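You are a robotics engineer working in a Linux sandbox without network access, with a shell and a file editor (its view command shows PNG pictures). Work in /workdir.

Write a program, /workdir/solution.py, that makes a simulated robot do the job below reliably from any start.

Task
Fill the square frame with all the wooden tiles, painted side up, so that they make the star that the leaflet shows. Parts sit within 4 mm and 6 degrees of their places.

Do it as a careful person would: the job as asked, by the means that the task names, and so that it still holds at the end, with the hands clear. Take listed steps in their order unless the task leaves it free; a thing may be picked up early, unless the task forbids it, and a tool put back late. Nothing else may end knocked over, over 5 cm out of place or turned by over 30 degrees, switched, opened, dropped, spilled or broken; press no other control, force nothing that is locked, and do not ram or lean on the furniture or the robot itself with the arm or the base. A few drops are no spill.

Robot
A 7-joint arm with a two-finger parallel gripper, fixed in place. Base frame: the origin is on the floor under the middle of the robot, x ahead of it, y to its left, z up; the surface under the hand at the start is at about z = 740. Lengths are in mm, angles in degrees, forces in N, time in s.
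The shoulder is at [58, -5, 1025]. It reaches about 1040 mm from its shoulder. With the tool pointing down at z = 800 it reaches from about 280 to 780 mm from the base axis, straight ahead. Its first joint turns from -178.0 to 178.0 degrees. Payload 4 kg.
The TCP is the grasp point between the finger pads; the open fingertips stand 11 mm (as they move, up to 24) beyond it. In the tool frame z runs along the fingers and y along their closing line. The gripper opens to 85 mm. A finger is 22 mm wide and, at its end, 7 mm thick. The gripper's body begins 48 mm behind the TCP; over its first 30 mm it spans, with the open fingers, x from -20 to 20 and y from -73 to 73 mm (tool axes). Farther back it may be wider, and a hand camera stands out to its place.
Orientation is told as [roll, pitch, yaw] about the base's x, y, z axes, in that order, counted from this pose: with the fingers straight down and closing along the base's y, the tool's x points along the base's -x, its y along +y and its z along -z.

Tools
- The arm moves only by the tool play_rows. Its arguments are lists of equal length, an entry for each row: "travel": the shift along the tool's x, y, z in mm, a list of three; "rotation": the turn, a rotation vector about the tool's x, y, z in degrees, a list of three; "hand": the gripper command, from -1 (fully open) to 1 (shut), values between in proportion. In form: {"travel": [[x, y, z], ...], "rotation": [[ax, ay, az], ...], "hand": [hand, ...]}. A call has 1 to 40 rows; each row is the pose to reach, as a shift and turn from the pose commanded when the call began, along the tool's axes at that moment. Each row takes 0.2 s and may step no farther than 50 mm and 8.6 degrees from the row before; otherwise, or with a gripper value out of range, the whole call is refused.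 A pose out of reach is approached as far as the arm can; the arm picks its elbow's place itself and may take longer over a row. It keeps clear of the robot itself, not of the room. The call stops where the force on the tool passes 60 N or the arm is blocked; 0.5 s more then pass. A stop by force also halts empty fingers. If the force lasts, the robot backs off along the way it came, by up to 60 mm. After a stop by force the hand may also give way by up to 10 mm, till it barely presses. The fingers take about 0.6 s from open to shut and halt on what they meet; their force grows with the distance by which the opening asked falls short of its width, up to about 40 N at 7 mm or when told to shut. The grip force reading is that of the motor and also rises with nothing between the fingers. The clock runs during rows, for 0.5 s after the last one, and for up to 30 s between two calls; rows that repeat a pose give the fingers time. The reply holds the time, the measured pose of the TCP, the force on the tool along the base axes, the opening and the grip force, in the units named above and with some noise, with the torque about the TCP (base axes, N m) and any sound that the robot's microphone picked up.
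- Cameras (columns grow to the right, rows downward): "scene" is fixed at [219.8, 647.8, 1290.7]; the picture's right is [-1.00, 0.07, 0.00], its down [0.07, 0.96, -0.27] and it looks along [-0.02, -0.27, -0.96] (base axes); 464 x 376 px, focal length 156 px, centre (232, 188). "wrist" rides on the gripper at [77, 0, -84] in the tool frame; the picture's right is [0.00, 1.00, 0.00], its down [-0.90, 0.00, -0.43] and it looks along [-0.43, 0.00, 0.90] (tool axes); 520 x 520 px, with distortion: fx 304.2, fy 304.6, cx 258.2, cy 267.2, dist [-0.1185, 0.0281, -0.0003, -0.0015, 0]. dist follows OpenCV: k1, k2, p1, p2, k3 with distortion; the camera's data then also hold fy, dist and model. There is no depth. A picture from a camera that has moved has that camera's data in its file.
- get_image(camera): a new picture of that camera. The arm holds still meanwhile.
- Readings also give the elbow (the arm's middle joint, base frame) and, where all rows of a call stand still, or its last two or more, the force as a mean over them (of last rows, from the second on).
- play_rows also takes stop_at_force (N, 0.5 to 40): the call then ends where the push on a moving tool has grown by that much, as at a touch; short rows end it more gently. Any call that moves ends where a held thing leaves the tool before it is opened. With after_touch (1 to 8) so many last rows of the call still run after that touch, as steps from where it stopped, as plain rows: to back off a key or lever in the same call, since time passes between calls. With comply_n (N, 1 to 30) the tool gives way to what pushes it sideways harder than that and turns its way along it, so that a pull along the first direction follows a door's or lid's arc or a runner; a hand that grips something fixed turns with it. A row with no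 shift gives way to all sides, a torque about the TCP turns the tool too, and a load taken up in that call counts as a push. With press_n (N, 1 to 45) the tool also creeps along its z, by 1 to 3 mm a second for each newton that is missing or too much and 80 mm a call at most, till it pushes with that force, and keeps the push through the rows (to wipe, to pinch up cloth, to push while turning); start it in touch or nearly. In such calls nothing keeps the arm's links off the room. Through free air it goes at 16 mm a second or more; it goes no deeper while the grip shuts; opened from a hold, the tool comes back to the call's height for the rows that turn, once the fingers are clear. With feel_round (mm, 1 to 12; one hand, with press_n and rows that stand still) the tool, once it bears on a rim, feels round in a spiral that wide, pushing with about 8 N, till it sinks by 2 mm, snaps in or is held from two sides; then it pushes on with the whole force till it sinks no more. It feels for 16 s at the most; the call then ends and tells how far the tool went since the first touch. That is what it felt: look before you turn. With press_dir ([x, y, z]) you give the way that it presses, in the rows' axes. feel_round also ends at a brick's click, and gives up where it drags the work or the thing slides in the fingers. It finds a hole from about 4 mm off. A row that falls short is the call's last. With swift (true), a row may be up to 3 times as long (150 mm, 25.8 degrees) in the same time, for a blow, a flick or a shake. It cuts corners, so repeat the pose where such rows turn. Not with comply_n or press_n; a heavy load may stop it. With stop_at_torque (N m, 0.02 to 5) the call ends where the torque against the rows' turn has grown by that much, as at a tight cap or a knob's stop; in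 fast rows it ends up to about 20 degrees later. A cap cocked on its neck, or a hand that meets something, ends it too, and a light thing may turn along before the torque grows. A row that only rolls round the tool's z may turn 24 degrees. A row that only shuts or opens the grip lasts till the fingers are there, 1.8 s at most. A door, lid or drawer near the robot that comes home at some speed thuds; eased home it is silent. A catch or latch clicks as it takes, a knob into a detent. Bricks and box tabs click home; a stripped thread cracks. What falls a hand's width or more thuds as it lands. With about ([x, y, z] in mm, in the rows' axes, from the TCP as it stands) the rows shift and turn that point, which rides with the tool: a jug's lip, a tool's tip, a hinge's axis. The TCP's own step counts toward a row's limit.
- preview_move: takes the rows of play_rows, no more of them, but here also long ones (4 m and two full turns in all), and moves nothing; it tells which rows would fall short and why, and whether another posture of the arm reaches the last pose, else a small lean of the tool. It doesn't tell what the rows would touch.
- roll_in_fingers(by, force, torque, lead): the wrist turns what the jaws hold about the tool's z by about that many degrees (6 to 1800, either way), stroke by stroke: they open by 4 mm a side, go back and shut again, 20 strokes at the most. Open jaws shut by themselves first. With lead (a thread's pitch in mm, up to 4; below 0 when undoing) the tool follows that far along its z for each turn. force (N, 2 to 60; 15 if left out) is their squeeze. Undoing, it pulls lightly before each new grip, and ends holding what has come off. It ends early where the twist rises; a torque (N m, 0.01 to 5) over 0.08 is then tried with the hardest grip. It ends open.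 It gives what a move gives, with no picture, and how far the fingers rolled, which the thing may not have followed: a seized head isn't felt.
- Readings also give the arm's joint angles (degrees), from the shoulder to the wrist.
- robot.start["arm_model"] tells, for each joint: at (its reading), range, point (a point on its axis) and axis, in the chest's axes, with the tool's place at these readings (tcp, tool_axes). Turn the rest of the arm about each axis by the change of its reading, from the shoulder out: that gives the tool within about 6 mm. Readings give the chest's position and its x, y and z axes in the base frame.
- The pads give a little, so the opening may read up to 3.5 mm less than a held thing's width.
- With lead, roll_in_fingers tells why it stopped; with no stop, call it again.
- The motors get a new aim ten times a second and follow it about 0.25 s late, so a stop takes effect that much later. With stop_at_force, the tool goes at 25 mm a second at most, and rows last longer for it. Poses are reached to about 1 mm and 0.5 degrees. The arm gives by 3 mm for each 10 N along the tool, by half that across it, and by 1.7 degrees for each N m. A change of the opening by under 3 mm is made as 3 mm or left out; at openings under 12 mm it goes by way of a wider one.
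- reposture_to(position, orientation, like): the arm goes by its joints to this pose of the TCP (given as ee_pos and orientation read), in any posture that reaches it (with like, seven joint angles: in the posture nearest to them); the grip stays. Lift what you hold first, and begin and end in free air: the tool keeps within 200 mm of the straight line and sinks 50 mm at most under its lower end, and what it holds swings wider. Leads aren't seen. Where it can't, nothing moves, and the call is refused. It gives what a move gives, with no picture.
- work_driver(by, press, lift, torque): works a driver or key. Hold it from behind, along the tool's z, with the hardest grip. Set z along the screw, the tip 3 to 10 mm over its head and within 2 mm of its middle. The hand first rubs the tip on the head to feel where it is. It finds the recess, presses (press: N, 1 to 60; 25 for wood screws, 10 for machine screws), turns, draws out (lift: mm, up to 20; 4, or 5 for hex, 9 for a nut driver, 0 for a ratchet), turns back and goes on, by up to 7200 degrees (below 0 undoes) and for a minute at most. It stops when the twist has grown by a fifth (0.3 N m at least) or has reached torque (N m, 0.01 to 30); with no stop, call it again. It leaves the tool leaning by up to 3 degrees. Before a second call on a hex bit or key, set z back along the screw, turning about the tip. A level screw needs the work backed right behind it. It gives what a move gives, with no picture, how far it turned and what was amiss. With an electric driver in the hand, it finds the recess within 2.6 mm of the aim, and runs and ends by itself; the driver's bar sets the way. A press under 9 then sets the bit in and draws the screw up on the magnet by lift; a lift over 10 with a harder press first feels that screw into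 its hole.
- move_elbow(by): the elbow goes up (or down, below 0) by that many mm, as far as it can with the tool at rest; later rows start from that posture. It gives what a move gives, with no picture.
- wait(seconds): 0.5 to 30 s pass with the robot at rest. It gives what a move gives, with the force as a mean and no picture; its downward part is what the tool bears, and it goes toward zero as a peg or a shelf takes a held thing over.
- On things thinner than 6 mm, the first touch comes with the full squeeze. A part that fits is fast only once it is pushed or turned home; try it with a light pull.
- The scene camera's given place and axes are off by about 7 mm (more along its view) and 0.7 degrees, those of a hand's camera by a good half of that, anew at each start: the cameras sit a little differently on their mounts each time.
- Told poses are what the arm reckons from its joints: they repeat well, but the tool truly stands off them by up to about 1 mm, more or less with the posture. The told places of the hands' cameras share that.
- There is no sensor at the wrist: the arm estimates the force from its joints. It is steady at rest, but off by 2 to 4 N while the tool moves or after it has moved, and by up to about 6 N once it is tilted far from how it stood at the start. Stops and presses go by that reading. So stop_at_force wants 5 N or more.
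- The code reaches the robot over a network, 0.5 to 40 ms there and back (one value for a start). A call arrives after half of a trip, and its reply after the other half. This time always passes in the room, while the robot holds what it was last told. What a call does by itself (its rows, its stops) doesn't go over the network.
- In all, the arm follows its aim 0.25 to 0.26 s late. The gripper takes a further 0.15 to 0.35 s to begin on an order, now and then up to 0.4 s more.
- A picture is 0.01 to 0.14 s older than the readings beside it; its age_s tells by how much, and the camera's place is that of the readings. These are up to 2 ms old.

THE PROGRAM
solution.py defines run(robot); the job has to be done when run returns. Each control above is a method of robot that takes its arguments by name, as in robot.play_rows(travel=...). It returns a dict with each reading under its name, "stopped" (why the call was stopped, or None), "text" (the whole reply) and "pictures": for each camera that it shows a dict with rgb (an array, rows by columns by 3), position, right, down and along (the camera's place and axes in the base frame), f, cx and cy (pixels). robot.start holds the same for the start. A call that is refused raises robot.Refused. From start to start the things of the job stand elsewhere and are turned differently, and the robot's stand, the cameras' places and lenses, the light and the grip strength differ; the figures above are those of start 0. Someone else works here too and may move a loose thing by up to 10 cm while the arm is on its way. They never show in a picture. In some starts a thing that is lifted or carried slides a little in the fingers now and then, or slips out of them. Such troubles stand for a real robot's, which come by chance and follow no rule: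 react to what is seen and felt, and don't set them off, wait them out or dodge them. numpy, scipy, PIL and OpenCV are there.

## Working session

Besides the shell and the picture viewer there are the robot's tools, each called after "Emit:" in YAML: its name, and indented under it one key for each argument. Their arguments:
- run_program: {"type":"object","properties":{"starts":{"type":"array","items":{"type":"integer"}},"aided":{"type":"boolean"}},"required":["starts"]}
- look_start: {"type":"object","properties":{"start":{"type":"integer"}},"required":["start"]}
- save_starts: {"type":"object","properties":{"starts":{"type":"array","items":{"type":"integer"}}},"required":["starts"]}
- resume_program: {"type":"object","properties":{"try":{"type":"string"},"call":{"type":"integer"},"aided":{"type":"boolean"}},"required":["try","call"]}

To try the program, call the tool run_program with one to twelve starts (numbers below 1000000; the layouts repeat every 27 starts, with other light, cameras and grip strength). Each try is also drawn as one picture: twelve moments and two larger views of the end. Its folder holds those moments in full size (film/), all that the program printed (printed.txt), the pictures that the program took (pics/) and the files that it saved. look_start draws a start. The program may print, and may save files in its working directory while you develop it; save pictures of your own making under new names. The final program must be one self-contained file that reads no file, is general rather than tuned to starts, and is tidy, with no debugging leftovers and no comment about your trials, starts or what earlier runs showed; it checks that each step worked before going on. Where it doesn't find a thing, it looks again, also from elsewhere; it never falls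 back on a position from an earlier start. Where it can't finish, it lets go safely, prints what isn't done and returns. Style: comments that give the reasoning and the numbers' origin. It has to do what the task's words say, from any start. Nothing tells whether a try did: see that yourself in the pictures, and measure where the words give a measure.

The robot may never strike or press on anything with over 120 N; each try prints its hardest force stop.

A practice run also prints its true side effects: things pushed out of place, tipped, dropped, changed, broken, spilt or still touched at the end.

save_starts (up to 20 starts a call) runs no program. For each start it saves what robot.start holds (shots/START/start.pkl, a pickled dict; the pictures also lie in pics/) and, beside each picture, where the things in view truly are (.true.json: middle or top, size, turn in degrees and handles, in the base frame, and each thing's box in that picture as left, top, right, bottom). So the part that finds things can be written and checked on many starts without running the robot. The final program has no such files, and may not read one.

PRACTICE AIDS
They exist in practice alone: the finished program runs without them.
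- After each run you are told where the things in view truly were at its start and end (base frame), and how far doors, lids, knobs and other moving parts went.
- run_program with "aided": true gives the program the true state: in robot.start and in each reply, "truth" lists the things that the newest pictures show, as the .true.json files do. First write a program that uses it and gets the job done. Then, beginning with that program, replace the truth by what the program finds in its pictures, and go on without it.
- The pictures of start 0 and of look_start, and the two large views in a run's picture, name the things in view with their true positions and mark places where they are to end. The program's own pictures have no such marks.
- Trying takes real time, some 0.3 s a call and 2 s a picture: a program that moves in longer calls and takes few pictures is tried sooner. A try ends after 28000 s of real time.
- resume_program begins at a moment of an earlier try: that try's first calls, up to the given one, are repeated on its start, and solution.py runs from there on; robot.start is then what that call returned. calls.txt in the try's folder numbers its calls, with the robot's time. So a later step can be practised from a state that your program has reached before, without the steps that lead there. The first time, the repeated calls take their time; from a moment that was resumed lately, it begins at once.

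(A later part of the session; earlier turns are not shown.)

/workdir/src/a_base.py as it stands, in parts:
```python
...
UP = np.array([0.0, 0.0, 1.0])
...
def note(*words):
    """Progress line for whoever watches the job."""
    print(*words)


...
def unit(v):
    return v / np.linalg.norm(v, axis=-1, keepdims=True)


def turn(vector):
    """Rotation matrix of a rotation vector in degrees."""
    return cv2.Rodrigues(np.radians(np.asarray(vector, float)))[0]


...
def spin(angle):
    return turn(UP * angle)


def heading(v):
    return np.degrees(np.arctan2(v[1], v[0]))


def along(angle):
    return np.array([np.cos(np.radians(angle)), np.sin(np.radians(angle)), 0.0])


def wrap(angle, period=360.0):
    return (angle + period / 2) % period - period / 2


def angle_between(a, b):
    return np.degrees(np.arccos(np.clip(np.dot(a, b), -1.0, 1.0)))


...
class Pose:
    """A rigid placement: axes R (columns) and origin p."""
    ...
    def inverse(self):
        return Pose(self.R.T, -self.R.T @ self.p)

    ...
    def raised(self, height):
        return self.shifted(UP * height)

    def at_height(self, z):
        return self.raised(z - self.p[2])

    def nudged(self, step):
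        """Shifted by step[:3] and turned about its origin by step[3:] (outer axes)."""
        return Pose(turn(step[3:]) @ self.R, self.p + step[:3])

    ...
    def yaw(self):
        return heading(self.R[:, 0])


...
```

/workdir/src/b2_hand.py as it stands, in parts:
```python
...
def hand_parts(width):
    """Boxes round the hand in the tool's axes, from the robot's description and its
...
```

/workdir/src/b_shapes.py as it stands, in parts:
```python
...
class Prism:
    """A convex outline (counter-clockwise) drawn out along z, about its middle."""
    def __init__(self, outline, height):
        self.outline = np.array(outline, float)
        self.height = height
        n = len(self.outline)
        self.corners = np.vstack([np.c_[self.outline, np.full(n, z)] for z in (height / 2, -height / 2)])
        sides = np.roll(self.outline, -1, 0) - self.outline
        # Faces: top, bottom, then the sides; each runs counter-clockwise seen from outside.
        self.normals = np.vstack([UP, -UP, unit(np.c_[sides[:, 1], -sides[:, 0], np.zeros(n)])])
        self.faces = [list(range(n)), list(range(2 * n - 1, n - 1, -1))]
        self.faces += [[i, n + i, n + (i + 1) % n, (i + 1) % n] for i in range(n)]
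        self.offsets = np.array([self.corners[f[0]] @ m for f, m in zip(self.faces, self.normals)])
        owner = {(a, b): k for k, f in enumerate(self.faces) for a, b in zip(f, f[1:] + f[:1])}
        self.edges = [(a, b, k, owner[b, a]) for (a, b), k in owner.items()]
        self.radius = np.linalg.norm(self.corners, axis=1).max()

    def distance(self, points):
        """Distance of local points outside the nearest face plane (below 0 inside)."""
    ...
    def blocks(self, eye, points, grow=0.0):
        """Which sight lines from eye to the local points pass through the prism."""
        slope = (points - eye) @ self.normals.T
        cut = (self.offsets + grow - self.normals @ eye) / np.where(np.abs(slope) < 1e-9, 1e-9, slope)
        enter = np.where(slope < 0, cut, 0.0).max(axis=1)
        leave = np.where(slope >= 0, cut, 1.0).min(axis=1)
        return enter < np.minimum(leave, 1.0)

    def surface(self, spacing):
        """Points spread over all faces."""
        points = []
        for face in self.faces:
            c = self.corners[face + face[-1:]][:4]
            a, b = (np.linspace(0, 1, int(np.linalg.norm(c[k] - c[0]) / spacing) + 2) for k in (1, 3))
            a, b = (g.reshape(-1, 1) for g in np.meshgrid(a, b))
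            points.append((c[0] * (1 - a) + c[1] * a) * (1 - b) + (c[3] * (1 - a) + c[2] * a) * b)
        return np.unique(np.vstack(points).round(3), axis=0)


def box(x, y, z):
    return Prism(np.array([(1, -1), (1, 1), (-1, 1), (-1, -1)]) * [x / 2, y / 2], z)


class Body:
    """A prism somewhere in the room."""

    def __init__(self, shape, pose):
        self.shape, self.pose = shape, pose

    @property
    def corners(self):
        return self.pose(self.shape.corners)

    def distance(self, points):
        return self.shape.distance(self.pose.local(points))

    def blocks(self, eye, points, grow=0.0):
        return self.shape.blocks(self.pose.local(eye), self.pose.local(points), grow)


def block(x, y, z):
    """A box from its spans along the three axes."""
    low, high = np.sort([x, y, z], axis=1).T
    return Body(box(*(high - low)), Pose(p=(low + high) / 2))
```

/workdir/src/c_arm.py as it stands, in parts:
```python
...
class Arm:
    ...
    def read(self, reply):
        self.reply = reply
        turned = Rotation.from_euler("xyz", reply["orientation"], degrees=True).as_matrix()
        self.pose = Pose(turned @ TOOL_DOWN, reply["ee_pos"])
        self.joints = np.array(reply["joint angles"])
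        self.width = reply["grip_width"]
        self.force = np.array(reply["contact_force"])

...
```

View /workdir/my/a.png

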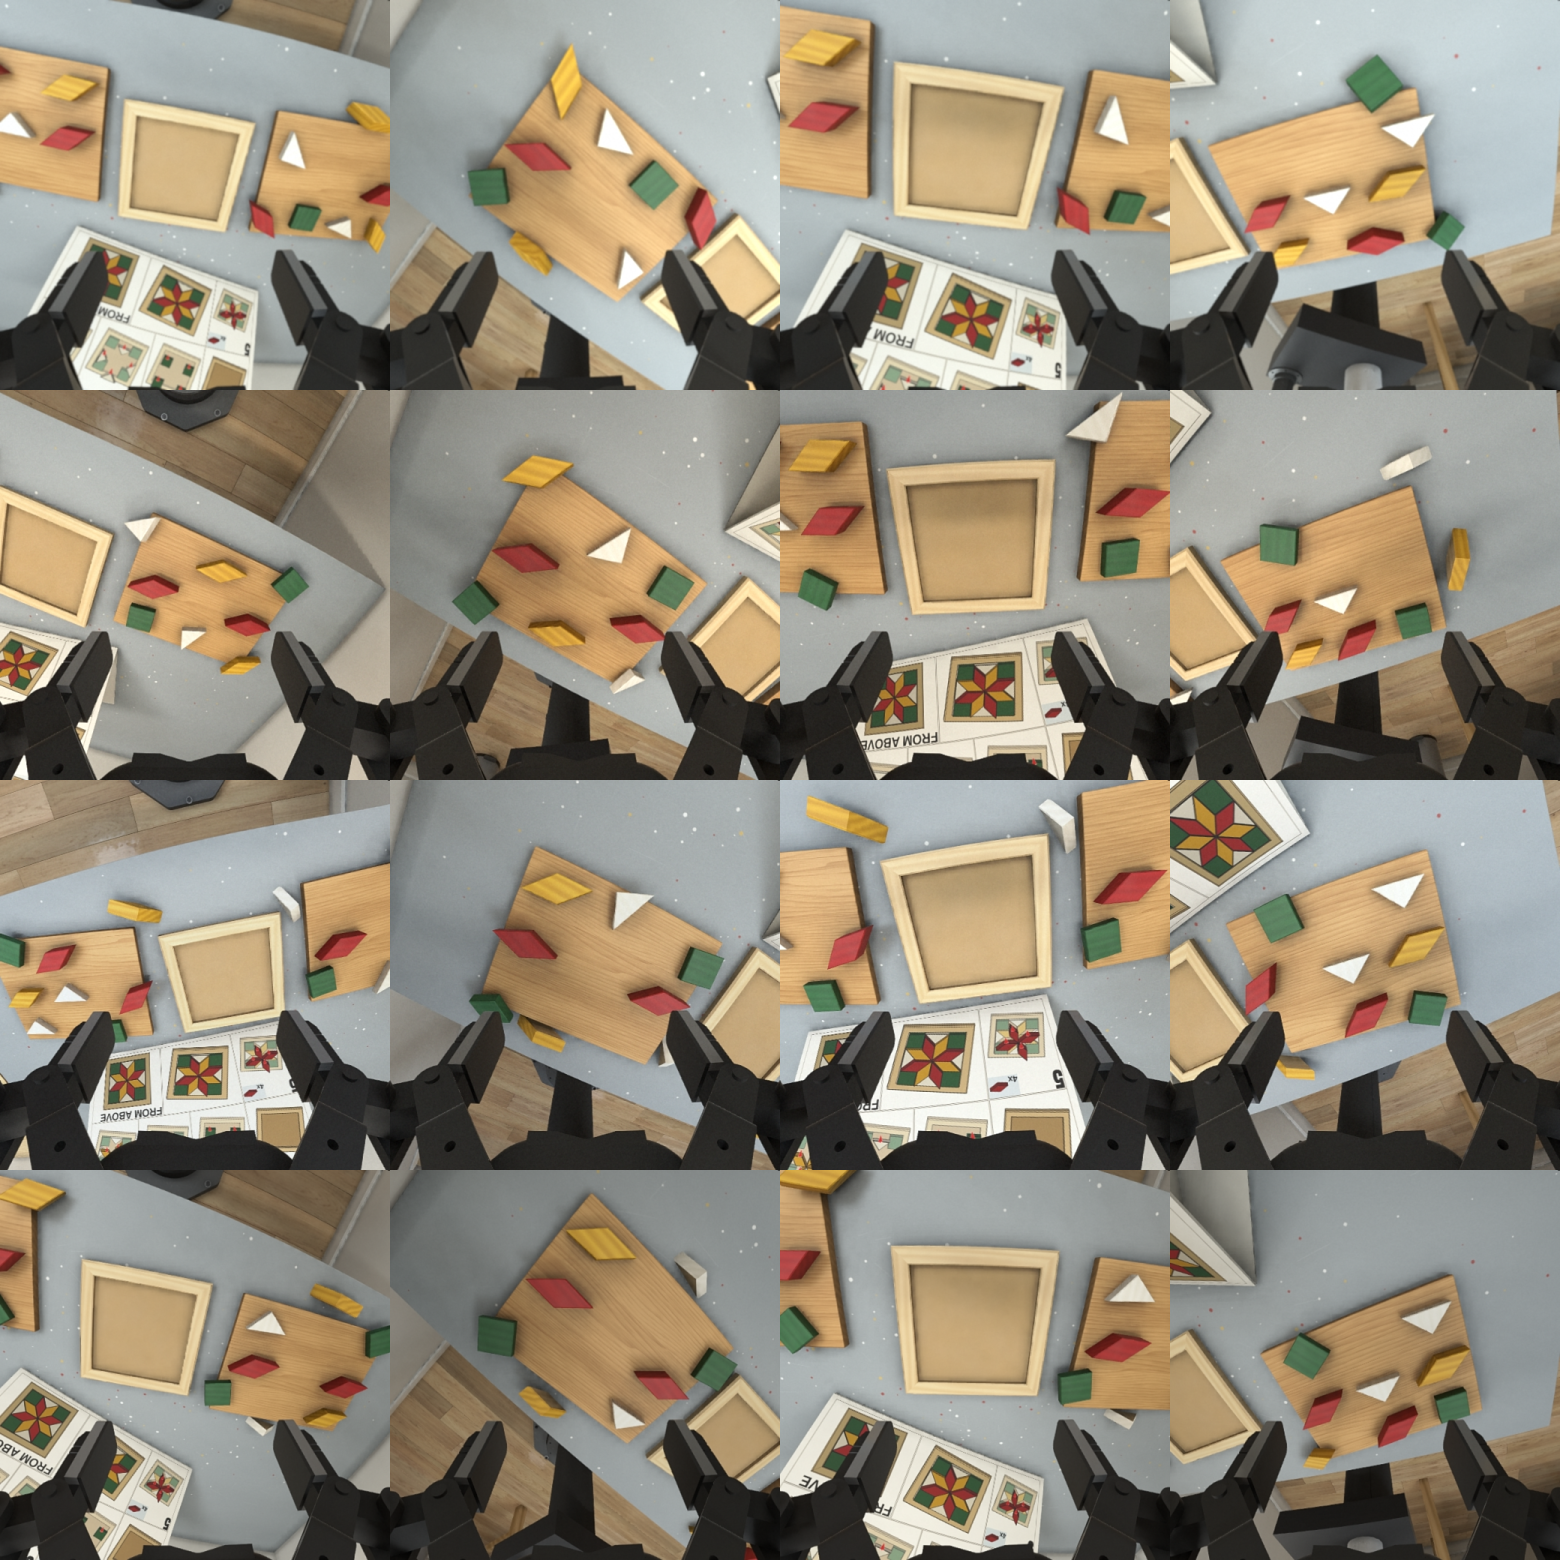

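```bash
cd /workdir; cat > src/b3_things.py <<'E'


# --------------------------------------------------------- things of the job
# Sizes are those of the kit. Where the things stand is found in the pictures.

TABLE = 740.0
SIDE = 46.0                               # every tile is built on this edge
LEG = SIDE / np.sqrt(2.0)                 # width of a diamond, height of a triangle
LONG, SHORT = SIDE * along(22.5)[:2]      # half diagonals of a diamond
FLOOR, RIM = 7.5, 8.0                     # frame: floor over the table, rim over the floor
INNER, OUTER = 81.0, 102.0                # frame: half widths
BOARD = box(280.0, 220.0, 16.0)           # the two boards that the tiles start on
LEAFLET = Prism([(-120.0, 0.0), (120.0, 0.0), (0.0, 266.0)], 420.0)   # a folded stand


class Kind:
    """A sort of tile. Its origin is its centre of mass and its z the painted side.
    grips: (middle, closing direction, width, demerit); demerit 0 is fit for laying."""

    def __init__(self, name, outline, height, period, grips):
        self.name, self.shape, self.height, self.period = name, Prism(outline, height), height, period
        self.grips = [(np.array([x, y, 0.0]), along(angle), width, demerit) for x, y, angle, width, demerit in grips]
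        self.grips.append((np.zeros(3), UP, height, 1.0))


DIAMOND = [(LONG, 0), (0, SHORT), (-LONG, 0), (0, -SHORT)]
DIAMOND_GRIPS = [(0, 0, 67.5, LEG, 0), (0, 0, -67.5, LEG, 0)]
SQUARE = Kind("green square", box(SIDE, SIDE, 1).outline, 16.0, 90, [(0, 0, 0, SIDE, 0), (0, 0, 90, SIDE, 0)])
# A triangle is best held between its long side and its apex. Along a short side,
# or from tip to tip, it holds by friction only, which does for fetching it.
TRIANGLE = Kind("white triangle", [(2 * LEG / 3, 0), (-LEG / 3, LEG), (-LEG / 3, -LEG)], 16.0, 360,
                [(LEG / 6, 0, 0, LEG, 0), (LEG / 6 - 2, LEG / 2 - 2, -45, SIDE, 2.0),
                 (LEG / 6 - 2, 2 - LEG / 2, 45, SIDE, 2.0), (2 - LEG / 3, 0, 90, 2 * LEG, 3.0)])
YELLOW = Kind("yellow diamond", DIAMOND, 21.0, 180, DIAMOND_GRIPS)
RED = Kind("red diamond", DIAMOND, 27.0, 180, DIAMOND_GRIPS)
KINDS = (SQUARE, TRIANGLE, YELLOW, RED)   # in the order of the leaflet's steps


class Tile(Body):
    def __init__(self, kind, pose):
        super().__init__(kind.shape, pose)
        self.kind = kind

    @property
    def tilt(self):
        return angle_between(self.pose.R[:, 2], UP)


class Frame:
    """The square frame; its origin is the middle of its floor."""

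    PARTS = [block((-OUTER, OUTER), (-OUTER, OUTER), (-FLOOR, 0))] + [
        block(*[(s * INNER, s * OUTER), (-OUTER, OUTER)][::order], (0, RIM)) for s in (1, -1) for order in (1, -1)]

    def __init__(self, pose):
        self.pose = pose

    @property
    def bodies(self):
        return [Body(part.shape, self.pose @ part.pose) for part in self.PARTS]

    def segments(self, view):
        """The rim's top edges: the lower ones are blurred by shadow."""
        found = []
        for k in range(4):
            u, v = along(90.0 * k), along(90.0 * k + 90.0)
            for half, inward in ((OUTER, -u), (INNER, u)):
                found.append((*self.pose([(u - v) * half + UP * RIM, (u + v) * half + UP * RIM]), self.pose.R @ inward))
        return found
E
python3 - <<'E'
import re
p='/workdir/src/b_shapes.py'; s=open(p).read()
s=s.replace('''        return self.shape.blocks(self.pose.local(eye), self.pose.local(points), grow)
''','''        return self.shape.blocks(self.pose.local(eye), self.pose.local(points), grow)

    def segments(self, view):
        """The edges that face the camera, as (start, end, direction into their face)."""
        shape, corners = self.shape, self.corners
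        eye = self.pose.local(view.camera.p)
        facing = (shape.normals @ eye - shape.offsets) / np.linalg.norm(eye)
        # A face that shows as a sliver of a few pixels has edges that can't be told apart.
        breadth = facing * shape.height * view.focal[0] / np.linalg.norm(eye)
        sliver = (breadth > 0.5) & (breadth < 3.0)
        found = []
        for a, b, face, other in shape.edges:
            if facing[face] > max(facing[other], 0.0) and not sliver[face] and not sliver[other]:
                inward = np.cross(self.pose.R @ shape.normals[face], unit(corners[b] - corners[a]))
                found.append((corners[a], corners[b], inward))
        return found
''')
s=s.replace('''        self.radius = np.linalg.norm(self.corners, axis=1).max()
''','''        self.radius = np.linalg.norm(self.corners, axis=1).max()
        self.ways = np.vstack([UP, unit(np.c_[sides, np.zeros(n)])])   # directions of the edges
''')
s=s[:s.index('\n    def surface')]+s[s.index('\n\nclass Body')-0:] if False else s
open(p,'w').write(s)
E
cat > src/d_view.py <<'E'


# ---------------------------------------------------------------- pictures

class Camera:
    """What is learnt about a camera during the job. It is shared by that
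    camera's pictures, so that older ones gain from a later calibration."""

    def __init__(self):
        self.fix = Pose()          # from the told place of the camera to the true one
        self.table = np.zeros(3)   # how the table looks to it, as View.logs


class View:
    """A picture with the camera's place and, for the wrist camera, the hand's state."""

    def __init__(self, picture, known, tool=None, width=0.0):
        self.rgb = picture["rgb"]
        self.size = np.array(self.rgb.shape[1::-1])
        self.focal = np.array([picture["f"], picture.get("fy", picture["f"])])
        self.centre = np.array([picture["cx"], picture["cy"]])
        self.dist = np.array(picture.get("dist", np.zeros(5)), float)
        axes = np.array([picture["right"], picture["down"], picture["along"]]).T
        self.told = Pose(Rotation.from_matrix(axes).as_matrix(), picture["position"])
        self.known, self.tool = known, tool
        self.fingers = [Body(part.shape, tool @ part.pose) for part in hand_parts(width)[:PARTS_IN_VIEW]] if tool else []
        # Wood grain and shadows are mostly lightness, so lightness counts half.
        self.lab = cv2.cvtColor(self.rgb.astype(np.float32) / 255, cv2.COLOR_RGB2Lab) * np.float32([0.5, 1, 1])
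        # In logarithms, shade is the same shift in all channels and a colour cast a fixed one.
        self.logs = np.log(cv2.GaussianBlur(self.rgb.astype(np.float32), (0, 0), 0.8) + 4.0)

    @property
    def camera(self):
        return self.told @ self.known.fix

    def project(self, points):
        """Pixels of points; those behind or far beside the camera land off the picture."""
        local = self.camera.local(points)
        xy = local[..., :2] / np.maximum(local[..., 2:], 1e-3)
        x, y = xy[..., 0], xy[..., 1]
        k1, k2, p1, p2, k3 = self.dist
        r2 = np.minimum(x * x + y * y, 2.5)
        gain = 1 + r2 * (k1 + r2 * (k2 + r2 * k3))
        skew = np.stack([2 * p1 * x * y + p2 * (r2 + 2 * x * x), p1 * (r2 + 2 * y * y) + 2 * p2 * x * y], -1)
        return np.clip((xy * gain[..., None] + skew * (r2 < 2.5)[..., None]) * self.focal + self.centre, -2e4, 2e4)

    def on_level(self, pixels, z):
        """Where the sight lines through the pixels meet the height z."""
        matrix = np.array([[self.focal[0], 0, self.centre[0]], [0, self.focal[1], self.centre[1]], [0, 0, 1]])
        xy = cv2.undistortPointsIter(np.array(pixels, float).reshape(-1, 1, 2), matrix, self.dist, None, None,
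                                     (cv2.TERM_CRITERIA_COUNT, 12, 0))[:, 0]
        rays, eye = unit(np.c_[xy, np.ones(len(xy))]) @ self.camera.R.T, self.camera.p
        return eye + rays * ((z - eye[2]) / np.minimum(rays[:, 2:], -0.05))

    def inside(self, pixels, border=2.0):
        return ((pixels >= border) & (pixels <= self.size - 1 - border)).all(axis=-1)

    @staticmethod
    def sample(image, pixels):
        grid = np.float32(pixels).reshape(len(pixels), -1, 2)
        values = cv2.remap(image, grid, None, cv2.INTER_LINEAR, borderMode=cv2.BORDER_REPLICATE)
        return values.reshape(pixels.shape[:-1] + image.shape[2:])

    def hidden(self, points, bodies=()):
        """Which points are off the picture, or behind the fingers or the bodies."""
        out, eye = ~self.inside(self.project(points)), self.camera.p
        for body in bodies:
            out |= body.blocks(eye, points, 0.3)
        for finger in self.fingers:
            out |= finger.blocks(eye, points, 1.0)
        return out

    def cover(self, bodies, grow=0):
        """Mask of the pixels that the bodies take up, widened by grow pixels."""
        mask = np.zeros(self.rgb.shape[:2], np.uint8)
        for body in bodies:
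            points = body.pose(body.shape.wires)
            points = points[self.camera.local(points)[:, 2] > 5.0]
            if len(points) > 2:
                cv2.fillConvexPoly(mask, cv2.convexHull(np.int32(self.project(points) * 4 + 0.5)), 1, cv2.LINE_8, 2)
        return cv2.dilate(mask, np.ones((2 * grow + 1,) * 2, np.uint8)) > 0

    def tones(self):
        """Redness, blueness and lightness of each pixel, counted from the table's."""
        red, green, blue = np.moveaxis(self.logs - np.float32(self.known.table), -1, 0)
        return red - green, blue - green, green


class Edges:
    """Sample points on edges, each with the way along its edge and into its face."""

    def __init__(self, segments, view, others=()):
        rows = [np.zeros((0, 9))]
        for start, end, inward in segments:
            length = np.linalg.norm(end - start)
            count = int(np.clip(length / 2.5, 4, 45))
            # Corners are left out: there the search would meet the next edge.
            points = start + unit(end - start) * np.linspace(2.5, length - 2.5, count)[:, None]
            rows.append(np.c_[points, np.tile(np.r_[unit(end - start), inward], (count, 1))])
        rows = np.vstack(rows)
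        self.view = view
        self.points, self.ways, self.inward = np.split(rows[~view.hidden(rows[:, :3], others)], 3, axis=1)

    def measure(self, reach):
        """Search reach pixels to both sides of each sample for the step away from
        its face's colour. Gives the step's offset (pixels, outward), a weight from
        its contrast, and how the sample's own offset changes as it moves in the room."""
        view, points = self.view, self.points
        if not len(points):
            return np.zeros(0), np.zeros(0), np.zeros((0, 3))
        pixels, *beside = view.project(points + np.vstack([np.zeros(3), 0.1 * np.eye(3)])[:, None])
        slopes = np.stack(beside - pixels, -1) / 0.1
        way = unit(np.einsum("nij,nj->ni", slopes, self.ways))
        out = way[:, ::-1] * [1, -1]
        out *= -np.sign(np.einsum("ni,nij,nj->n", out, slopes, self.inward))[:, None]
        steps = np.arange(-reach - 2.0, reach + 2.01, 0.5)
        line = pixels[:, None] + steps[:, None] * out[:, None]
        profile = np.mean([view.sample(view.lab, line + k * way[:, None]) for k in (-2, -1, 0, 1, 2)], axis=0)
        change = profile[:, 2:] - profile[:, :-2]
        rise = np.linalg.norm(change, axis=2)
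        if reach <= 4:
            # Near the answer the face's own colour is known: a step back toward it is another edge.
            away = profile[:, 2:] - profile[:, :3].mean(axis=1, keepdims=True)
            rise = np.where(np.einsum("nsc,nsc->ns", change, away) > 0, rise, 0.0)
        steps = steps[1:-1]
        peak = (rise[:, 1:-1] >= rise[:, :-2]) & (rise[:, 1:-1] > rise[:, 2:])
        merit = np.sqrt(rise[:, 1:-1]) * peak * np.exp(-(steps[1:-1] / (reach + 1.0)) ** 2)
        best, n = merit.argmax(axis=1) + 1, np.arange(len(points))
        before, top, after = (rise[n, best + k] for k in (-1, 0, 1))
        offset = steps[best] + 0.25 * (before - after) / np.minimum(before - 2 * top + after, -1e-6)
        weight = np.clip((top - 1.0) / 4.0, 0.0, 1.0) * (merit.max(axis=1) > 0)
        weight *= view.inside(line[:, 0]) & view.inside(line[:, -1])
        return np.where(weight > 0, offset, 0.0), weight, np.einsum("ni,nij->nj", out, slopes)


def twist_rows(points, slopes, centre):
    """How the offsets change as a body shifts (mm) and turns about centre (degrees)."""
    return np.c_[slopes, np.radians(np.cross(points - centre, slopes))]


def robust_solve(rows, offsets, weights, reach, give, pull):
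    """Least squares that lets go of outliers. give is how far each unknown may be
    expected to stray from pull; edges are good to 0.7 pixels. Also tells which
    share of the samples lies on an edge afterwards."""
    step, scale = np.zeros(rows.shape[1]), max(reach / 4.0, 0.5)
    stiff = 1.0 / np.asarray(give, float) ** 2
    for widen in (3.0, 2.0, 1.0, 1.0):
        w = weights / (1 + ((offsets - rows @ step) / (scale * widen)) ** 2) ** 2 / 0.7 ** 2
        step = np.linalg.solve(rows.T @ (rows * w[:, None]) + np.diag(stiff), rows.T @ (w * offsets) + stiff * pull)
    return step, np.sum((np.abs(offsets - rows @ step) < 1.0) & (weights > 0.1)) / (len(rows) + 5.0)


# How far a fit may move a thing: mm along and degrees about x, y and z.
FLAT = np.array([10.0, 10.0, 0.15, 0.02, 0.02, 10.0])
FREE = np.array([10.0, 10.0, 10.0, 10.0, 10.0, 10.0])


def fit(things, views, give, others=(), reaches=(6, 4, 3, 2, 2), axes=np.eye(3)):
    """Move the things, as one, onto their edges in the views. give counts along the
    given axes. Returns the share of their visible edges that the pictures bear out."""
    basis, total = np.kron(np.eye(2), axes), np.zeros(6)
    for reach in reaches:
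        centre, samples = things[0].pose.p, []
        for view in views:
            for thing in things:
                edges = Edges(thing.segments(view), view, [body for body in others if body is not thing])
                offsets, weights, slopes = edges.measure(reach)
                samples.append(np.c_[twist_rows(edges.points, slopes, centre) @ basis, offsets, weights])
        samples = np.vstack(samples)
        step, share = robust_solve(samples[:, :6], samples[:, 6], samples[:, 7], reach, give, -total)
        total += step
        motion = things[0].pose.nudged(basis @ step) @ things[0].pose.inverse()
        for thing in things:
            thing.pose = motion @ thing.pose
    return share


def calibrate(frame, views):
    """Find the wrist camera's true place on the hand, and the frame's place, from
    views of the frame from all round. Each view may be off a little by itself, as
    the arm's reckoning depends on its posture. Returns the share of edges borne out."""
    known, count = views[0].known, len(views)
    give = np.r_[[4.0] * 3, [1.0] * 3, 20.0, 20.0, 10.0, np.tile([0.08] * 3 + [0.008] * 3, count)]
    total = np.zeros(len(give))
    for reach in (14, 14, 8, 4, 3, 2, 2):
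        samples = []
        for i, view in enumerate(views):
            edges = Edges(frame.segments(view), view)
            offsets, weights, slopes = edges.measure(reach)
            camera = -twist_rows(edges.points, slopes, view.camera.p)
            samples.append(np.c_[camera @ np.kron(np.eye(2), view.told.R),
                                 twist_rows(edges.points, slopes, frame.pose.p)[:, [0, 1, 5]],
                                 np.kron(np.eye(count)[i], camera), offsets, weights])
        samples = np.vstack(samples)
        step, share = robust_solve(samples[:, :-2], samples[:, -2], samples[:, -1], reach, give, -total)
        total += step
        known.fix = known.fix.nudged(step[:6])
        frame.pose = frame.pose.nudged(np.r_[step[6:8], 0, 0, 0, step[8]])
        for view, own in zip(views, step[9:].reshape(-1, 6)):
            view.told = view.told.nudged(own)
    return share
E
python3 - <<'E'
p='/workdir/src/b_shapes.py'; s=open(p).read()
a=s.index('\n    def surface'); b=s.index('\n\ndef box')
s=s[:a]+s[b:]
s=s.replace('''# directions of the edges
''','''# directions of the edges
        self.wires = np.vstack([np.linspace(self.corners[a], self.corners[b], 12) for a, b, _, _ in self.edges if a < b])
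''')
open(p,'w').write(s)
E
cat > src/e_find.py <<'E'


# ------------------------------------------------- finding the larger things

class Plan:
    """A square map of one level of the room, drawn from pictures."""

    def __init__(self, centre, half, cell, z):
        self.cell = cell
        steps = np.arange(-half, half + 1.0, cell)
        x, y = np.meshgrid(centre[0] + steps, centre[1] + steps)
        self.points = np.stack([x, y, np.full_like(x, z)], -1)

    def draw(self, views, images):
        """The mean of the views' images on the map, and where any view sees it."""
        total, count = 0.0, 0.0
        for view, image in zip(views, images):
            pixels = view.project(self.points)
            seen = view.inside(pixels) & (view.sample(np.float32(view.cover(view.fingers, 3)), pixels) == 0)
            total, count = total + view.sample(np.float32(image), pixels) * seen, count + seen
        return np.float32(total / np.maximum(count, 1)), np.float32(count > 0)

    def means(self, drawn, yaw, x_span, y_span):
        """At each cell, the mean over a rectangle laid out from that cell at this yaw.
        Parts that no view has seen draw the mean toward 0."""
        corners = block(x_span, y_span, (0, 1)).corners[:4] @ spin(yaw).T / self.cell
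        half = int(np.abs(corners).max()) + 2
        kernel = np.zeros((2 * half + 1,) * 2, np.uint8)
        cv2.fillConvexPoly(kernel, np.int32((corners[:, :2] + half) * 16), 255, cv2.LINE_AA, 4)
        kernel = np.float32(kernel / kernel.sum())
        values, seen = (cv2.filter2D(image, -1, kernel, borderType=cv2.BORDER_CONSTANT) for image in drawn)
        return values / np.maximum(seen, 0.5)

    def peaks(self, score, yaws, count, apart):
        """The best (score, pose) of score(yaw), at least apart mm from each other."""
        scores = np.array([score(yaw) for yaw in yaws])
        best, found = scores.max(axis=0), []
        for _ in range(count):
            cell = np.unravel_index(best.argmax(), best.shape)
            found.append((best[cell], Pose(spin(yaws[scores[:, cell[0], cell[1]].argmax()]), self.points[cell])))
            best[np.linalg.norm(self.points - self.points[cell], axis=2) < apart] = -np.inf
        return found


def find_frame(view, centre):
    """The frame in one picture, or None. Its rim is lighter than what lies to either
    side of it, and warmer than the table, whatever the light."""
    plan = Plan(centre, 520.0, 4.0, TABLE + FLOOR + RIM)
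    light = plan.draw([view], [view.logs[..., 1]])
    warm = plan.draw([view], [view.logs[..., 0] - view.logs[..., 2]])

    def score(yaw):
        sides = []
        for side in yaw + np.arange(4) * 90.0:
            inner, rim, outer = (plan.means(light, side, span, (-75, 75)) for span in ((68, 77), (87, 97), (107, 114)))
            warmer = plan.means(warm, side, (87, 97), (-75, 75)) - plan.means(warm, side, (107, 114), (-75, 75))
            sides.append(np.clip(rim - inner, -0.1, 0.15) + np.clip(rim - outer, -0.1, 0.15) + np.clip(warmer, -0.1, 0.2))
        return (np.mean(sides, axis=0) + np.min(sides, axis=0)) * cv2.erode(light[1], np.ones((35, 35)))

    for merit, pose in plan.peaks(score, np.arange(0.0, 90.0, 4.0), 3, 60.0):
        frame = Frame(pose.raised(-RIM))
        # An uncalibrated camera shows the frame up to 12 mm too high or low.
        share = fit([frame], [view], [10.0, 10.0, 6.0, 0.7, 0.7, 10.0])
        note("frame?", round(merit, 2), round(share, 2), frame.pose.p.round())
        if merit > 0.3 and share > 0.55:
            return Frame(Pose(spin(frame.pose.yaw), frame.pose.p).at_height(TABLE + FLOOR))
    return None


def learn_table(frame, views):
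    """Take the table's colour from just outside the frame: the bluer half of what
    shows there is table, the rest may be boards, tiles or leaflet."""
    ring = frame.pose([along(a) * (OUTER + 14.0) + along(a + 90.0) * s - UP * FLOOR
                       for a in range(0, 360, 90) for s in range(-100, 101, 5)])
    logs = np.vstack([view.sample(view.logs, view.project(ring))[~view.hidden(ring, frame.bodies)] for view in views])
    warmth = logs[:, 0] - logs[:, 2]
    views[0].known.table = np.median(logs[np.abs(warmth - np.percentile(warmth, 30)) < 0.04], axis=0)


def table_pixels(view):
    red, blue, light = view.tones()
    return (np.abs(red - blue) < 0.09) & (np.abs(red) < 0.08) & (light > -0.8)


def find_boards(frame, views):
    """The boards: rectangles that are nowhere the table's colour, with table round them."""
    plan = Plan(frame.pose.p, 640.0, 5.0, TABLE + BOARD.height)
    table = plan.draw(views, [table_pixels(view) for view in views])
    wood = plan.draw(views, [np.subtract(*view.tones()[:2]) > 0.4 for view in views])
    x, y = BOARD.outline.max(axis=0)

    def score(yaw):
        rims = [plan.means(table, yaw + a, (p + 5, p + 20), (-q, q)) for a, p, q in
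                ((0, x, y), (90, y, x), (180, x, y), (270, y, x))]
        return plan.means(wood, yaw, (-x, x), (-y, y)) + np.mean(rims, axis=0) / 2 - 2 * plan.means(table, yaw, (-x, x), (-y, y))

    boards = []
    for merit, pose in plan.peaks(score, np.arange(0.0, 180.0, 3.0), 3, 210.0):
        board = Body(BOARD, pose.raised(-BOARD.height / 2))
        share = fit([board], views, FLAT, reaches=(8, 4, 2, 2))
        note("board?", round(merit, 2), round(share, 2), board.pose.p.round(1), round(board.pose.yaw, 1))
        if merit > 0.8 and share > 0.45 and np.linalg.norm(board.pose.p - frame.pose.p) > 190.0:
            boards.append(board)
    return boards
E
cat > my/data.py <<'E'
import pickle,sys,time,glob,json
exec(''.join(open(f).read() for f in sorted(glob.glob('/workdir/src/*.py'))))
sys.path.insert(0,'/workdir/my'); from show import grid
np.set_printoptions(precision=2,suppress=True,linewidth=200)
STARTS=(27,31,32,37,42,48,49,50,53)
def load(s):
    L=pickle.load(open(f'/workdir/runs/006_start{s}/log.pkl','rb')); cam=Camera()
    fr=[t for t in L[0]['truth'] if 'frame' in t['name']][0]
    V=[View(l['pic'],cam,Pose(*l['pose']),l['width']) for l in L]
    frame=Frame(Pose(spin(fr['yaw']),fr['centre'][:2]+[747.5]))
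    share=calibrate(frame,V[:5]); learn_table(frame,V[:5])
    T=list({tuple(t['centre']):t for l in L for t in l['truth']}.values())
    return V,frame,T
def draw(v,bodies,sc=1,im=None,col=(0,255,255)):
    if im is None: im=cv2.resize(v.rgb,None,fx=sc,fy=sc,interpolation=cv2.INTER_CUBIC)
    for b in bodies:
        C=b.corners; eye=b.pose.local(v.camera.p); fr=b.shape.normals@eye>b.shape.offsets
        for a,c,f,g in b.shape.edges:
            if not fr[f]: continue
            Q=np.linspace(C[a],C[c],8); Q=Q[v.camera.local(Q)[:,2]>20]
            P=(v.project(Q)+.5)*sc-.5
            cv2.polylines(im,[np.int32(P*16)],False,(255,0,255) if 1 in (f,g) and fr[1] else col,1,cv2.LINE_AA,4)
    return im
E
cat > my/t1.py <<'E'
exec(open('/workdir/my/data.py').read())
for s in range(32):
    d=pickle.load(open(f'shots/{s}/start.pkl','rb')); v=View(d['pictures']['scene'],Camera())
    fr=[t for t in json.load(open(f'shots/{s}/pics/000_scene.true.json'))['things'] if 'frame' in t['name']][0]
    t=time.time(); f=find_frame(v,v.on_level([v.centre],740)[0])
    print(s,f and (f.pose.p-fr['centre'],round(wrap(f.pose.yaw-fr['yaw'],90),1)),round(time.time()-t,1))
for s in STARTS:
    V,frame,T=load(s); t=time.time()
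    V[0].known=Camera(); f=find_frame(V[0],V[0].tool.p); V[0].known=V[1].known
    print(s,f and f.pose.p-frame.pose.p); find_boards(frame,V[5:]); print(time.time()-t)
E
python3 my/t1.py
```

```text
Traceback (most recent call last):
  File "/workdir/my/t1.py", line 1, in <module>
    exec(open('/workdir/my/data.py').read())
    ~~~~^^^^^^^^^^^^^^^^^^^^^^^^^^^^^^^^^^^^
  File "<string>", line 2, in <module>
  File "<string>", line 146, in <module>
NameError: name 'box' is not defined
```

```bash
cd /workdir/src; mv a_base.py 10_base.py; mv b_shapes.py 20_shapes.py; mv b2_hand.py 25_hand.py; mv b3_things.py 30_things.py; mv c_arm.py 40_arm.py; mv d_view.py 50_view.py; mv e_find.py 60_find.py; cd ..; python3 my/t1.py
```

```text
frame? 1.0 0.99 [323. 492. 742.]
0 (array([ 5.61, -8.96, -0.5 ]), np.float64(-0.1)) 3.0
frame? 1.0 0.99 [464. 497. 746.]
1 (array([ 5.11,  0.27, -0.5 ]), np.float64(-0.5)) 2.9
frame? 0.93 0.98 [425. 468. 743.]
2 (array([ 2.1 ,  3.12, -0.5 ]), np.float64(-0.5)) 2.9
frame? 1.0 0.99 [467. 428. 748.]
3 (array([  4.03, -12.88,  -0.5 ]), np.float64(-0.5)) 2.9
frame? 0.65 0.61 [431. 429. 754.]
4 (array([  7.87, -35.87,  -0.5 ]), np.float64(1.5)) 2.8
frame? 0.99 0.99 [337. 500. 748.]
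5 (array([11.76, -3.91, -0.5 ]), np.float64(0.4)) 2.8
frame? 0.91 0.99 [463. 421. 755.]
6 (array([ 5.08, -9.07, -0.5 ]), np.float64(0.0)) 2.9
frame? 0.87 0.99 [464. 437. 757.]
7 (array([ 8.02,  3.15, -0.5 ]), np.float64(0.9)) 2.9
frame? 0.97 0.98 [444. 390. 753.]
8 (array([ 9.83, 16.55, -0.5 ]), np.float64(0.8)) 2.9
frame? 1.0 0.99 [290. 432. 754.]
9 (array([-0.8 ,  0.99, -0.5 ]), np.float64(0.5)) 2.7
frame? 0.97 0.99 [488. 463. 745.]
10 (array([-5.69, -1.61, -0.5 ]), np.float64(0.0)) 2.8
frame? 1.0 0.98 [415. 527. 749.]
11 (array([-7.67, -9.04, -0.5 ]), np.float64(0.3)) 2.7
frame? 0.95 0.99 [466. 430. 758.]
12 (array([ 8.17,  0.27, -0.5 ]), np.float64(0.4)) 2.7
frame? 1.0 0.99 [296. 493. 748.]
13 (array([-5.24, -3.  , -0.5 ]), np.float64(0.2)) 2.8
frame? 1.0 0.99 [360. 399. 736.]
14 (array([ 8.05,  3.75, -0.5 ]), np.float64(0.5)) 2.8
frame? 1.0 0.94 [354. 460. 750.]
15 (array([ 1.97, -4.76, -0.5 ]), np.float64(0.8)) 2.7
frame? 1.0 0.99 [406. 436. 743.]
16 (array([18.83,  5.59, -0.5 ]), np.float64(-0.2)) 2.7
frame? 0.92 0.99 [352. 470. 745.]
17 (array([-0.05,  4.95, -0.5 ]), np.float64(-0.5)) 2.7
frame? 1.0 0.99 [329. 461. 738.]
18 (array([-1.15, -9.48, -0.5 ]), np.float64(0.7)) 2.7
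frame? 1.0 0.99 [433. 462. 743.]
19 (array([-4.41, -6.75, -0.5 ]), np.float64(-1.4)) 2.8
frame? 1.0 0.99 [361. 549. 761.]
20 (array([ 3.07, 10.51, -0.5 ]), np.float64(0.3)) 2.8
frame? 0.98 0.99 [571. 198. 744.]
21 (array([ 9.03,  9.9 , -0.5 ]), np.float64(0.4)) 2.8
frame? 1.0 0.99 [428. 476. 741.]
22 (array([-2.5 ,  1.31, -0.5 ]), np.float64(0.3)) 2.9
frame? 1.0 0.99 [416. 468. 745.]
23 (array([-11.51,   2.5 ,  -0.5 ]), np.float64(-0.3)) 2.9
frame? 1.0 0.99 [414. 449. 743.]
24 (array([13.4 ,  2.01, -0.5 ]), np.float64(-0.5)) 2.9
frame? 1.0 0.99 [332. 454. 742.]
25 (array([ 8.29, 13.34, -0.5 ]), np.float64(-0.4)) 2.9
frame? 1.0 0.99 [336. 534. 746.]
26 (array([-16.29,  -1.8 ,  -0.5 ]), np.float64(-0.7)) 2.9
frame? 1.0 0.99 [316. 491. 740.]
27 (array([-1.15, -9.75, -0.5 ]), np.float64(0.8)) 2.9
frame? 1.0 0.99 [455. 495. 756.]
28 (array([-3.87, -2.01, -0.5 ]), np.float64(-0.9)) 2.8
frame? 0.95 0.98 [428. 471. 734.]
29 (array([ 4.74,  5.94, -0.5 ]), np.float64(-0.7)) 2.8
frame? 1.0 0.99 [455. 441. 743.]
30 (array([-7.86, -0.09, -0.5 ]), np.float64(-0.1)) 2.8
frame? 1.0 0.99 [423. 454. 735.]
31 (array([ -0.28, -10.89,  -0.5 ]), np.float64(-0.8)) 2.8
frame? 1.0 0.99 [321. 498. 752.]
27 [ 3.78 -2.43  0.  ]
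board? 1.24 0.77 [483.  279.5 748.8] 132.3
board? 1.16 0.73 [101.1 677.5 748.6] 138.9
board? 1.01 0.34 [-74.  383.2 748. ] 45.3
5.087793827056885
frame? 0.46 0.63 [407. 479. 746.]
31 [-16.41  13.43   0.  ]
board? 1.23 0.69 [180.4 632.4 748.7] 135.4
board? 1.23 0.81 [573.5 237.  748.6] 131.0
board? 0.96 0.14 [  5.2 408.4 748. ] 139.1
5.127941131591797
frame? 1.0 0.99 [321. 498. 738.]
32 [-4.31 -6.13  0.  ]
board? 1.24 0.79 [ 71.6 679.5 748.8] 127.9
board? 1.19 0.74 [493.6 261.7 748.7] 134.4
board? 0.89 0.2 [396.8 -45.9 748. ] 134.9
5.214638710021973
frame? 1.0 0.97 [485. 462. 746.]
37 [-8.47 -3.56  0.  ]
board? 1.25 0.76 [263.4 641.  748.7] 138.4
board? 1.18 0.77 [674.1 235.7 748.7] 127.2
board? 0.67 0.28 [ 61.9 430.9 748. ] 135.2
5.148530006408691
frame? 1.0 0.98 [359. 467. 738.]
42 [7.1  1.09 0.  ]
board? 1.28 0.84 [125.5 635.3 748.8] 135.0
board? 1.2 0.85 [521.6 239.5 748.7] 135.0
board? 1.05 0.3 [-49.7 359.9 748. ] 45.3
5.1139817237854
frame? 1.0 0.96 [569. 190. 749.]
48 [6.55 1.08 0.  ]
board? 1.21 0.75 [533.4 477.3 748.6] 96.8
board? 1.16 0.8 [ 528.8 -139.5  748.5] 97.6
board? 1.0 0.03 [145.8 409.3 748. ] 141.5
4.91678524017334
frame? 1.0 0.99 [432. 480. 745.]
49 [-0.2   4.71  0.  ]
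board? 1.23 0.82 [185.3 625.  748.8] 131.5
board? 1.21 0.83 [592.7 238.4 748.7] 135.0
board? 0.71 0.15 [ 499.  -125.9  748. ] 49.6
4.916187047958374
frame? 1.0 0.99 [428. 467. 746.]
50 [0.54 0.71 0.  ]
board? 1.26 0.77 [197.5 648.9 748.7] 138.0
board? 1.24 0.8 [578.  215.9 748.6] 137.1
board? 0.95 0.08 [ 14.4 347.8 748. ] 161.0
5.058857440948486
frame? 1.0 0.99 [355. 537. 745.]
53 [3.16 1.76 0.  ]
board? 1.26 0.72 [125.4 704.7 748.5] 134.9
board? 1.18 0.84 [530.9 281.9 748.6] 150.8
board? 0.85 0.23 [-75.4 493.1 748. ] 136.0
4.984519004821777
```

```bash
cd /workdir; cat > my/t2.py <<'E'
exec(open('/workdir/my/data.py').read())
ims=[]
for s in STARTS:
    V,frame,T=load(s); V=V[5:]
    plan=Plan(frame.pose.p,640,4,TABLE)
    t=plan.draw(V,[table_pixels(v) for v in V])[0]
    def paper(v):
        r,b,l=v.tones(); return (abs(r)<.1)&(r-b>.04)&(r-b<.3)&(l>.1)
    p=plan.draw(V,[paper(v) for v in V])[0]
    w=plan.draw(V,[np.subtract(*v.tones()[:2])>.4 for v in V])[0]
    ims.append((np.dstack([w,p,t])*255).astype('u1')[::-1])
grid(ims,3,1.5)
E
python3 my/t2.py
```

```text
(no output)
```

View /workdir/my/a.png

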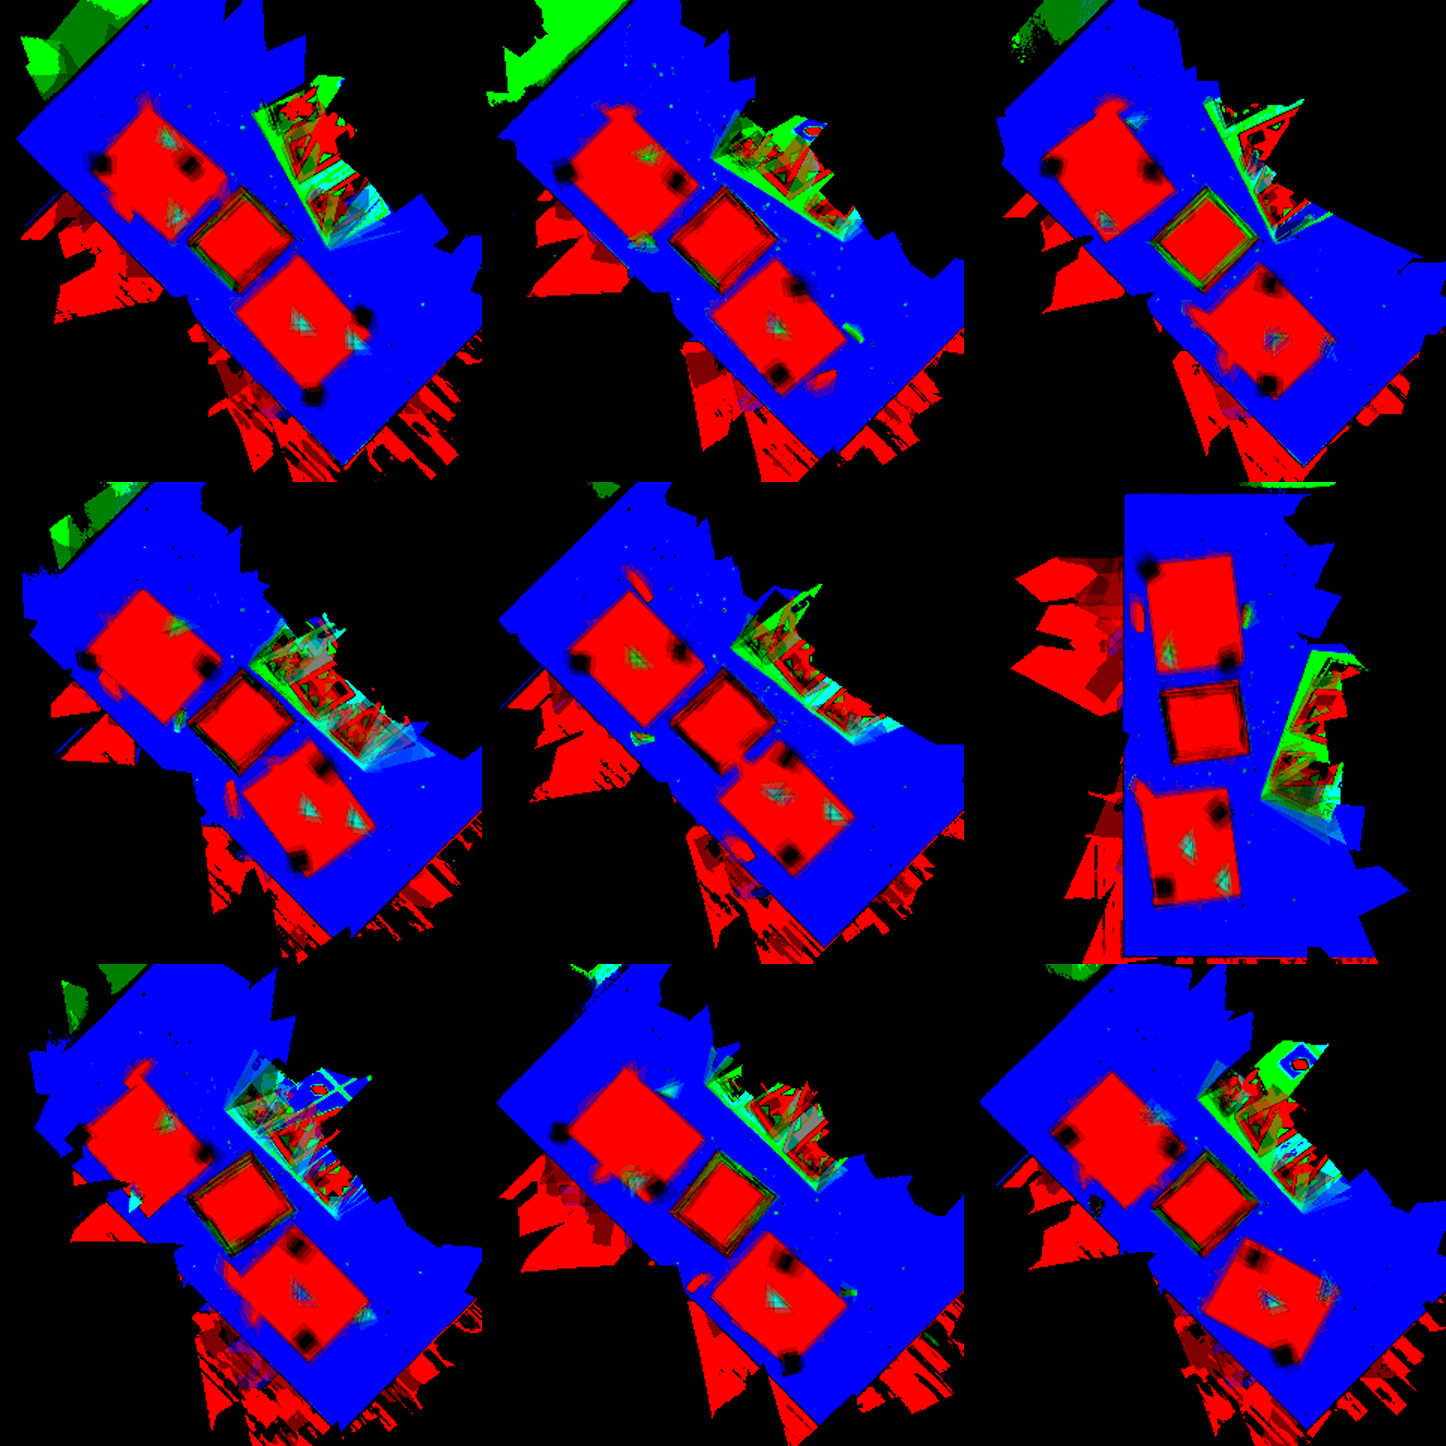

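```bash
cd /workdir; cat >> src/60_find.py <<'E'


def find_leaflet(frame, views):
    """The leaflet, by its foot: a long strip of white paper with table before it. Or None."""
    plan = Plan(frame.pose.p, 560.0, 5.0, TABLE)
    papers = [(np.abs(red) < 0.1) & (np.abs(red - blue - 0.17) < 0.13) & (light > 0.1)
              for red, blue, light in (view.tones() for view in views)]
    paper = plan.draw(views, papers)
    table = plan.draw(views, [table_pixels(view) & ~white for view, white in zip(views, papers)])
    half = (-LEAFLET.height / 2, LEAFLET.height / 2)

    def score(yaw):
        return (plan.means(paper, yaw, (1, 20), half) + plan.means(table, yaw, (-12, -2), half)
                - plan.means(table, yaw, (1, 80), half))

    # It faces the robot, give or take.
    merit, foot = plan.peaks(score, heading(frame.pose.p) + np.arange(-70.0, 71.0, 1.5), 1, 0.0)[0]
    note("leaflet?", round(merit, 2), foot.p.round(), round(foot.yaw, 1))
    if merit < 0.9:
        return None
    return Body(LEAFLET, foot @ Pose(turn([90.0, 0, 0]), [-LEAFLET.outline[0, 0], 0, 0]))
E
cat > my/t2.py <<'E'
exec(open('/workdir/my/data.py').read())
ims=[]
for s in STARTS:
    V,frame,T=load(s); t=time.time()
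    L=find_leaflet(frame,V[5:]); print(time.time()-t)
    if s in (27,31,37,50): ims+=[draw(V[i],[L]) for i in (0,7,10,14)]
    # shape
    foot=L.pose@Pose(turn([90.0, 0, 0]), [120, 0, 0]).inverse(); W=210.; sl=np.degrees(np.arctan2(120,266)); tot=np.zeros(5)
    for reach in (10,10,6,4,3,2):
        S=[]
        for v in V:
            up=np.array([np.sin(np.radians(sl)),0,np.cos(np.radians(sl))]); Y=np.array([0,1.,0])
            seg=[(foot(-Y*W),foot(Y*W),foot.R@up)]+[(foot(k*Y*W),foot(k*Y*W+up*280),foot.R@(-k*Y)) for k in (1,-1)]
            e=Edges(seg,v); o,w,sp=e.measure(reach); l=foot.local(e.points)
            S.append(np.c_[twist_rows(e.points,sp,foot.p)[:,[0,1,5]],(sp@foot.R[:,1])*np.sign(l[:,1])*(l[:,2]>.1),twist_rows(e.points,sp,foot.p)[:,3:]@foot.R[:,1],o,w])
        S=np.vstack(S); st,sh=robust_solve(S[:,:5],S[:,5],S[:,6],reach,[10]*5,0); tot+=st
        foot=foot.nudged(np.r_[st[:2],0,0,0,st[2]]); W+=st[3]; sl+=st[4]
    print(s,tot,W,sl,sh)
grid(ims,4,0.75)
E
python3 my/t2.py
```

```text
leaflet? 1.52 [447. 655. 740.] 28.1
1.505340576171875
27 [ 2.07  0.81  1.33 -0.32  0.85] 209.68252907813394 25.130498654554863 0.5352480417754569
leaflet? 1.63 [563. 576. 740.] 57.2
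1.4718482494354248
31 [ 6.28 -1.59  0.43  0.32 -3.64] 210.32492936403153 20.638609798372933 0.5227963525835866
leaflet? 1.48 [415. 684. 740.] 26.1
1.4772377014160156
32 [ 3.63 -4.51  1.17  0.27 -3.  ] 210.26850865202803 21.279577360714907 0.6075085324232082
leaflet? 1.53 [669. 476. 740.] 46.8
1.4558031558990479
37 [-1.77  2.89  0.66 -0.24 -0.54] 209.76142748816184 23.74560370891748 0.5201698513800425
leaflet? 1.57 [542. 531. 740.] 51.9
1.4817078113555908
42 [-3.02  2.93 -0.54 -4.86 -0.41] 205.14391364341358 23.87395415249163 0.509090909090909
leaflet? 1.54 [778. 189. 740.] -19.9
1.498121976852417
48 [ 0.3  -5.9   0.88  0.99 -0.25] 210.9934080496556 24.034051833633043 0.5609756097560976
leaflet? 1.45 [532. 585. 740.] 45.2
1.512449026107788
49 [ 7.01 -4.74  0.51  0.88 -0.51] 210.88175280876393 23.774718104735637 0.5033407572383074
leaflet? 1.61 [528. 641. 740.] 46.4
1.531768798828125
50 [ 3.69  1.08  0.26 -0.03 -7.72] 209.96667256723657 16.557197752634927 0.5264900662251656
leaflet? 1.62 [472. 665. 740.] 42.2
1.5283801555633545
53 [ 0.06 -0.81  0.5  -0.34 -1.81] 209.65761410421567 22.47056735951521 0.5668316831683168
```

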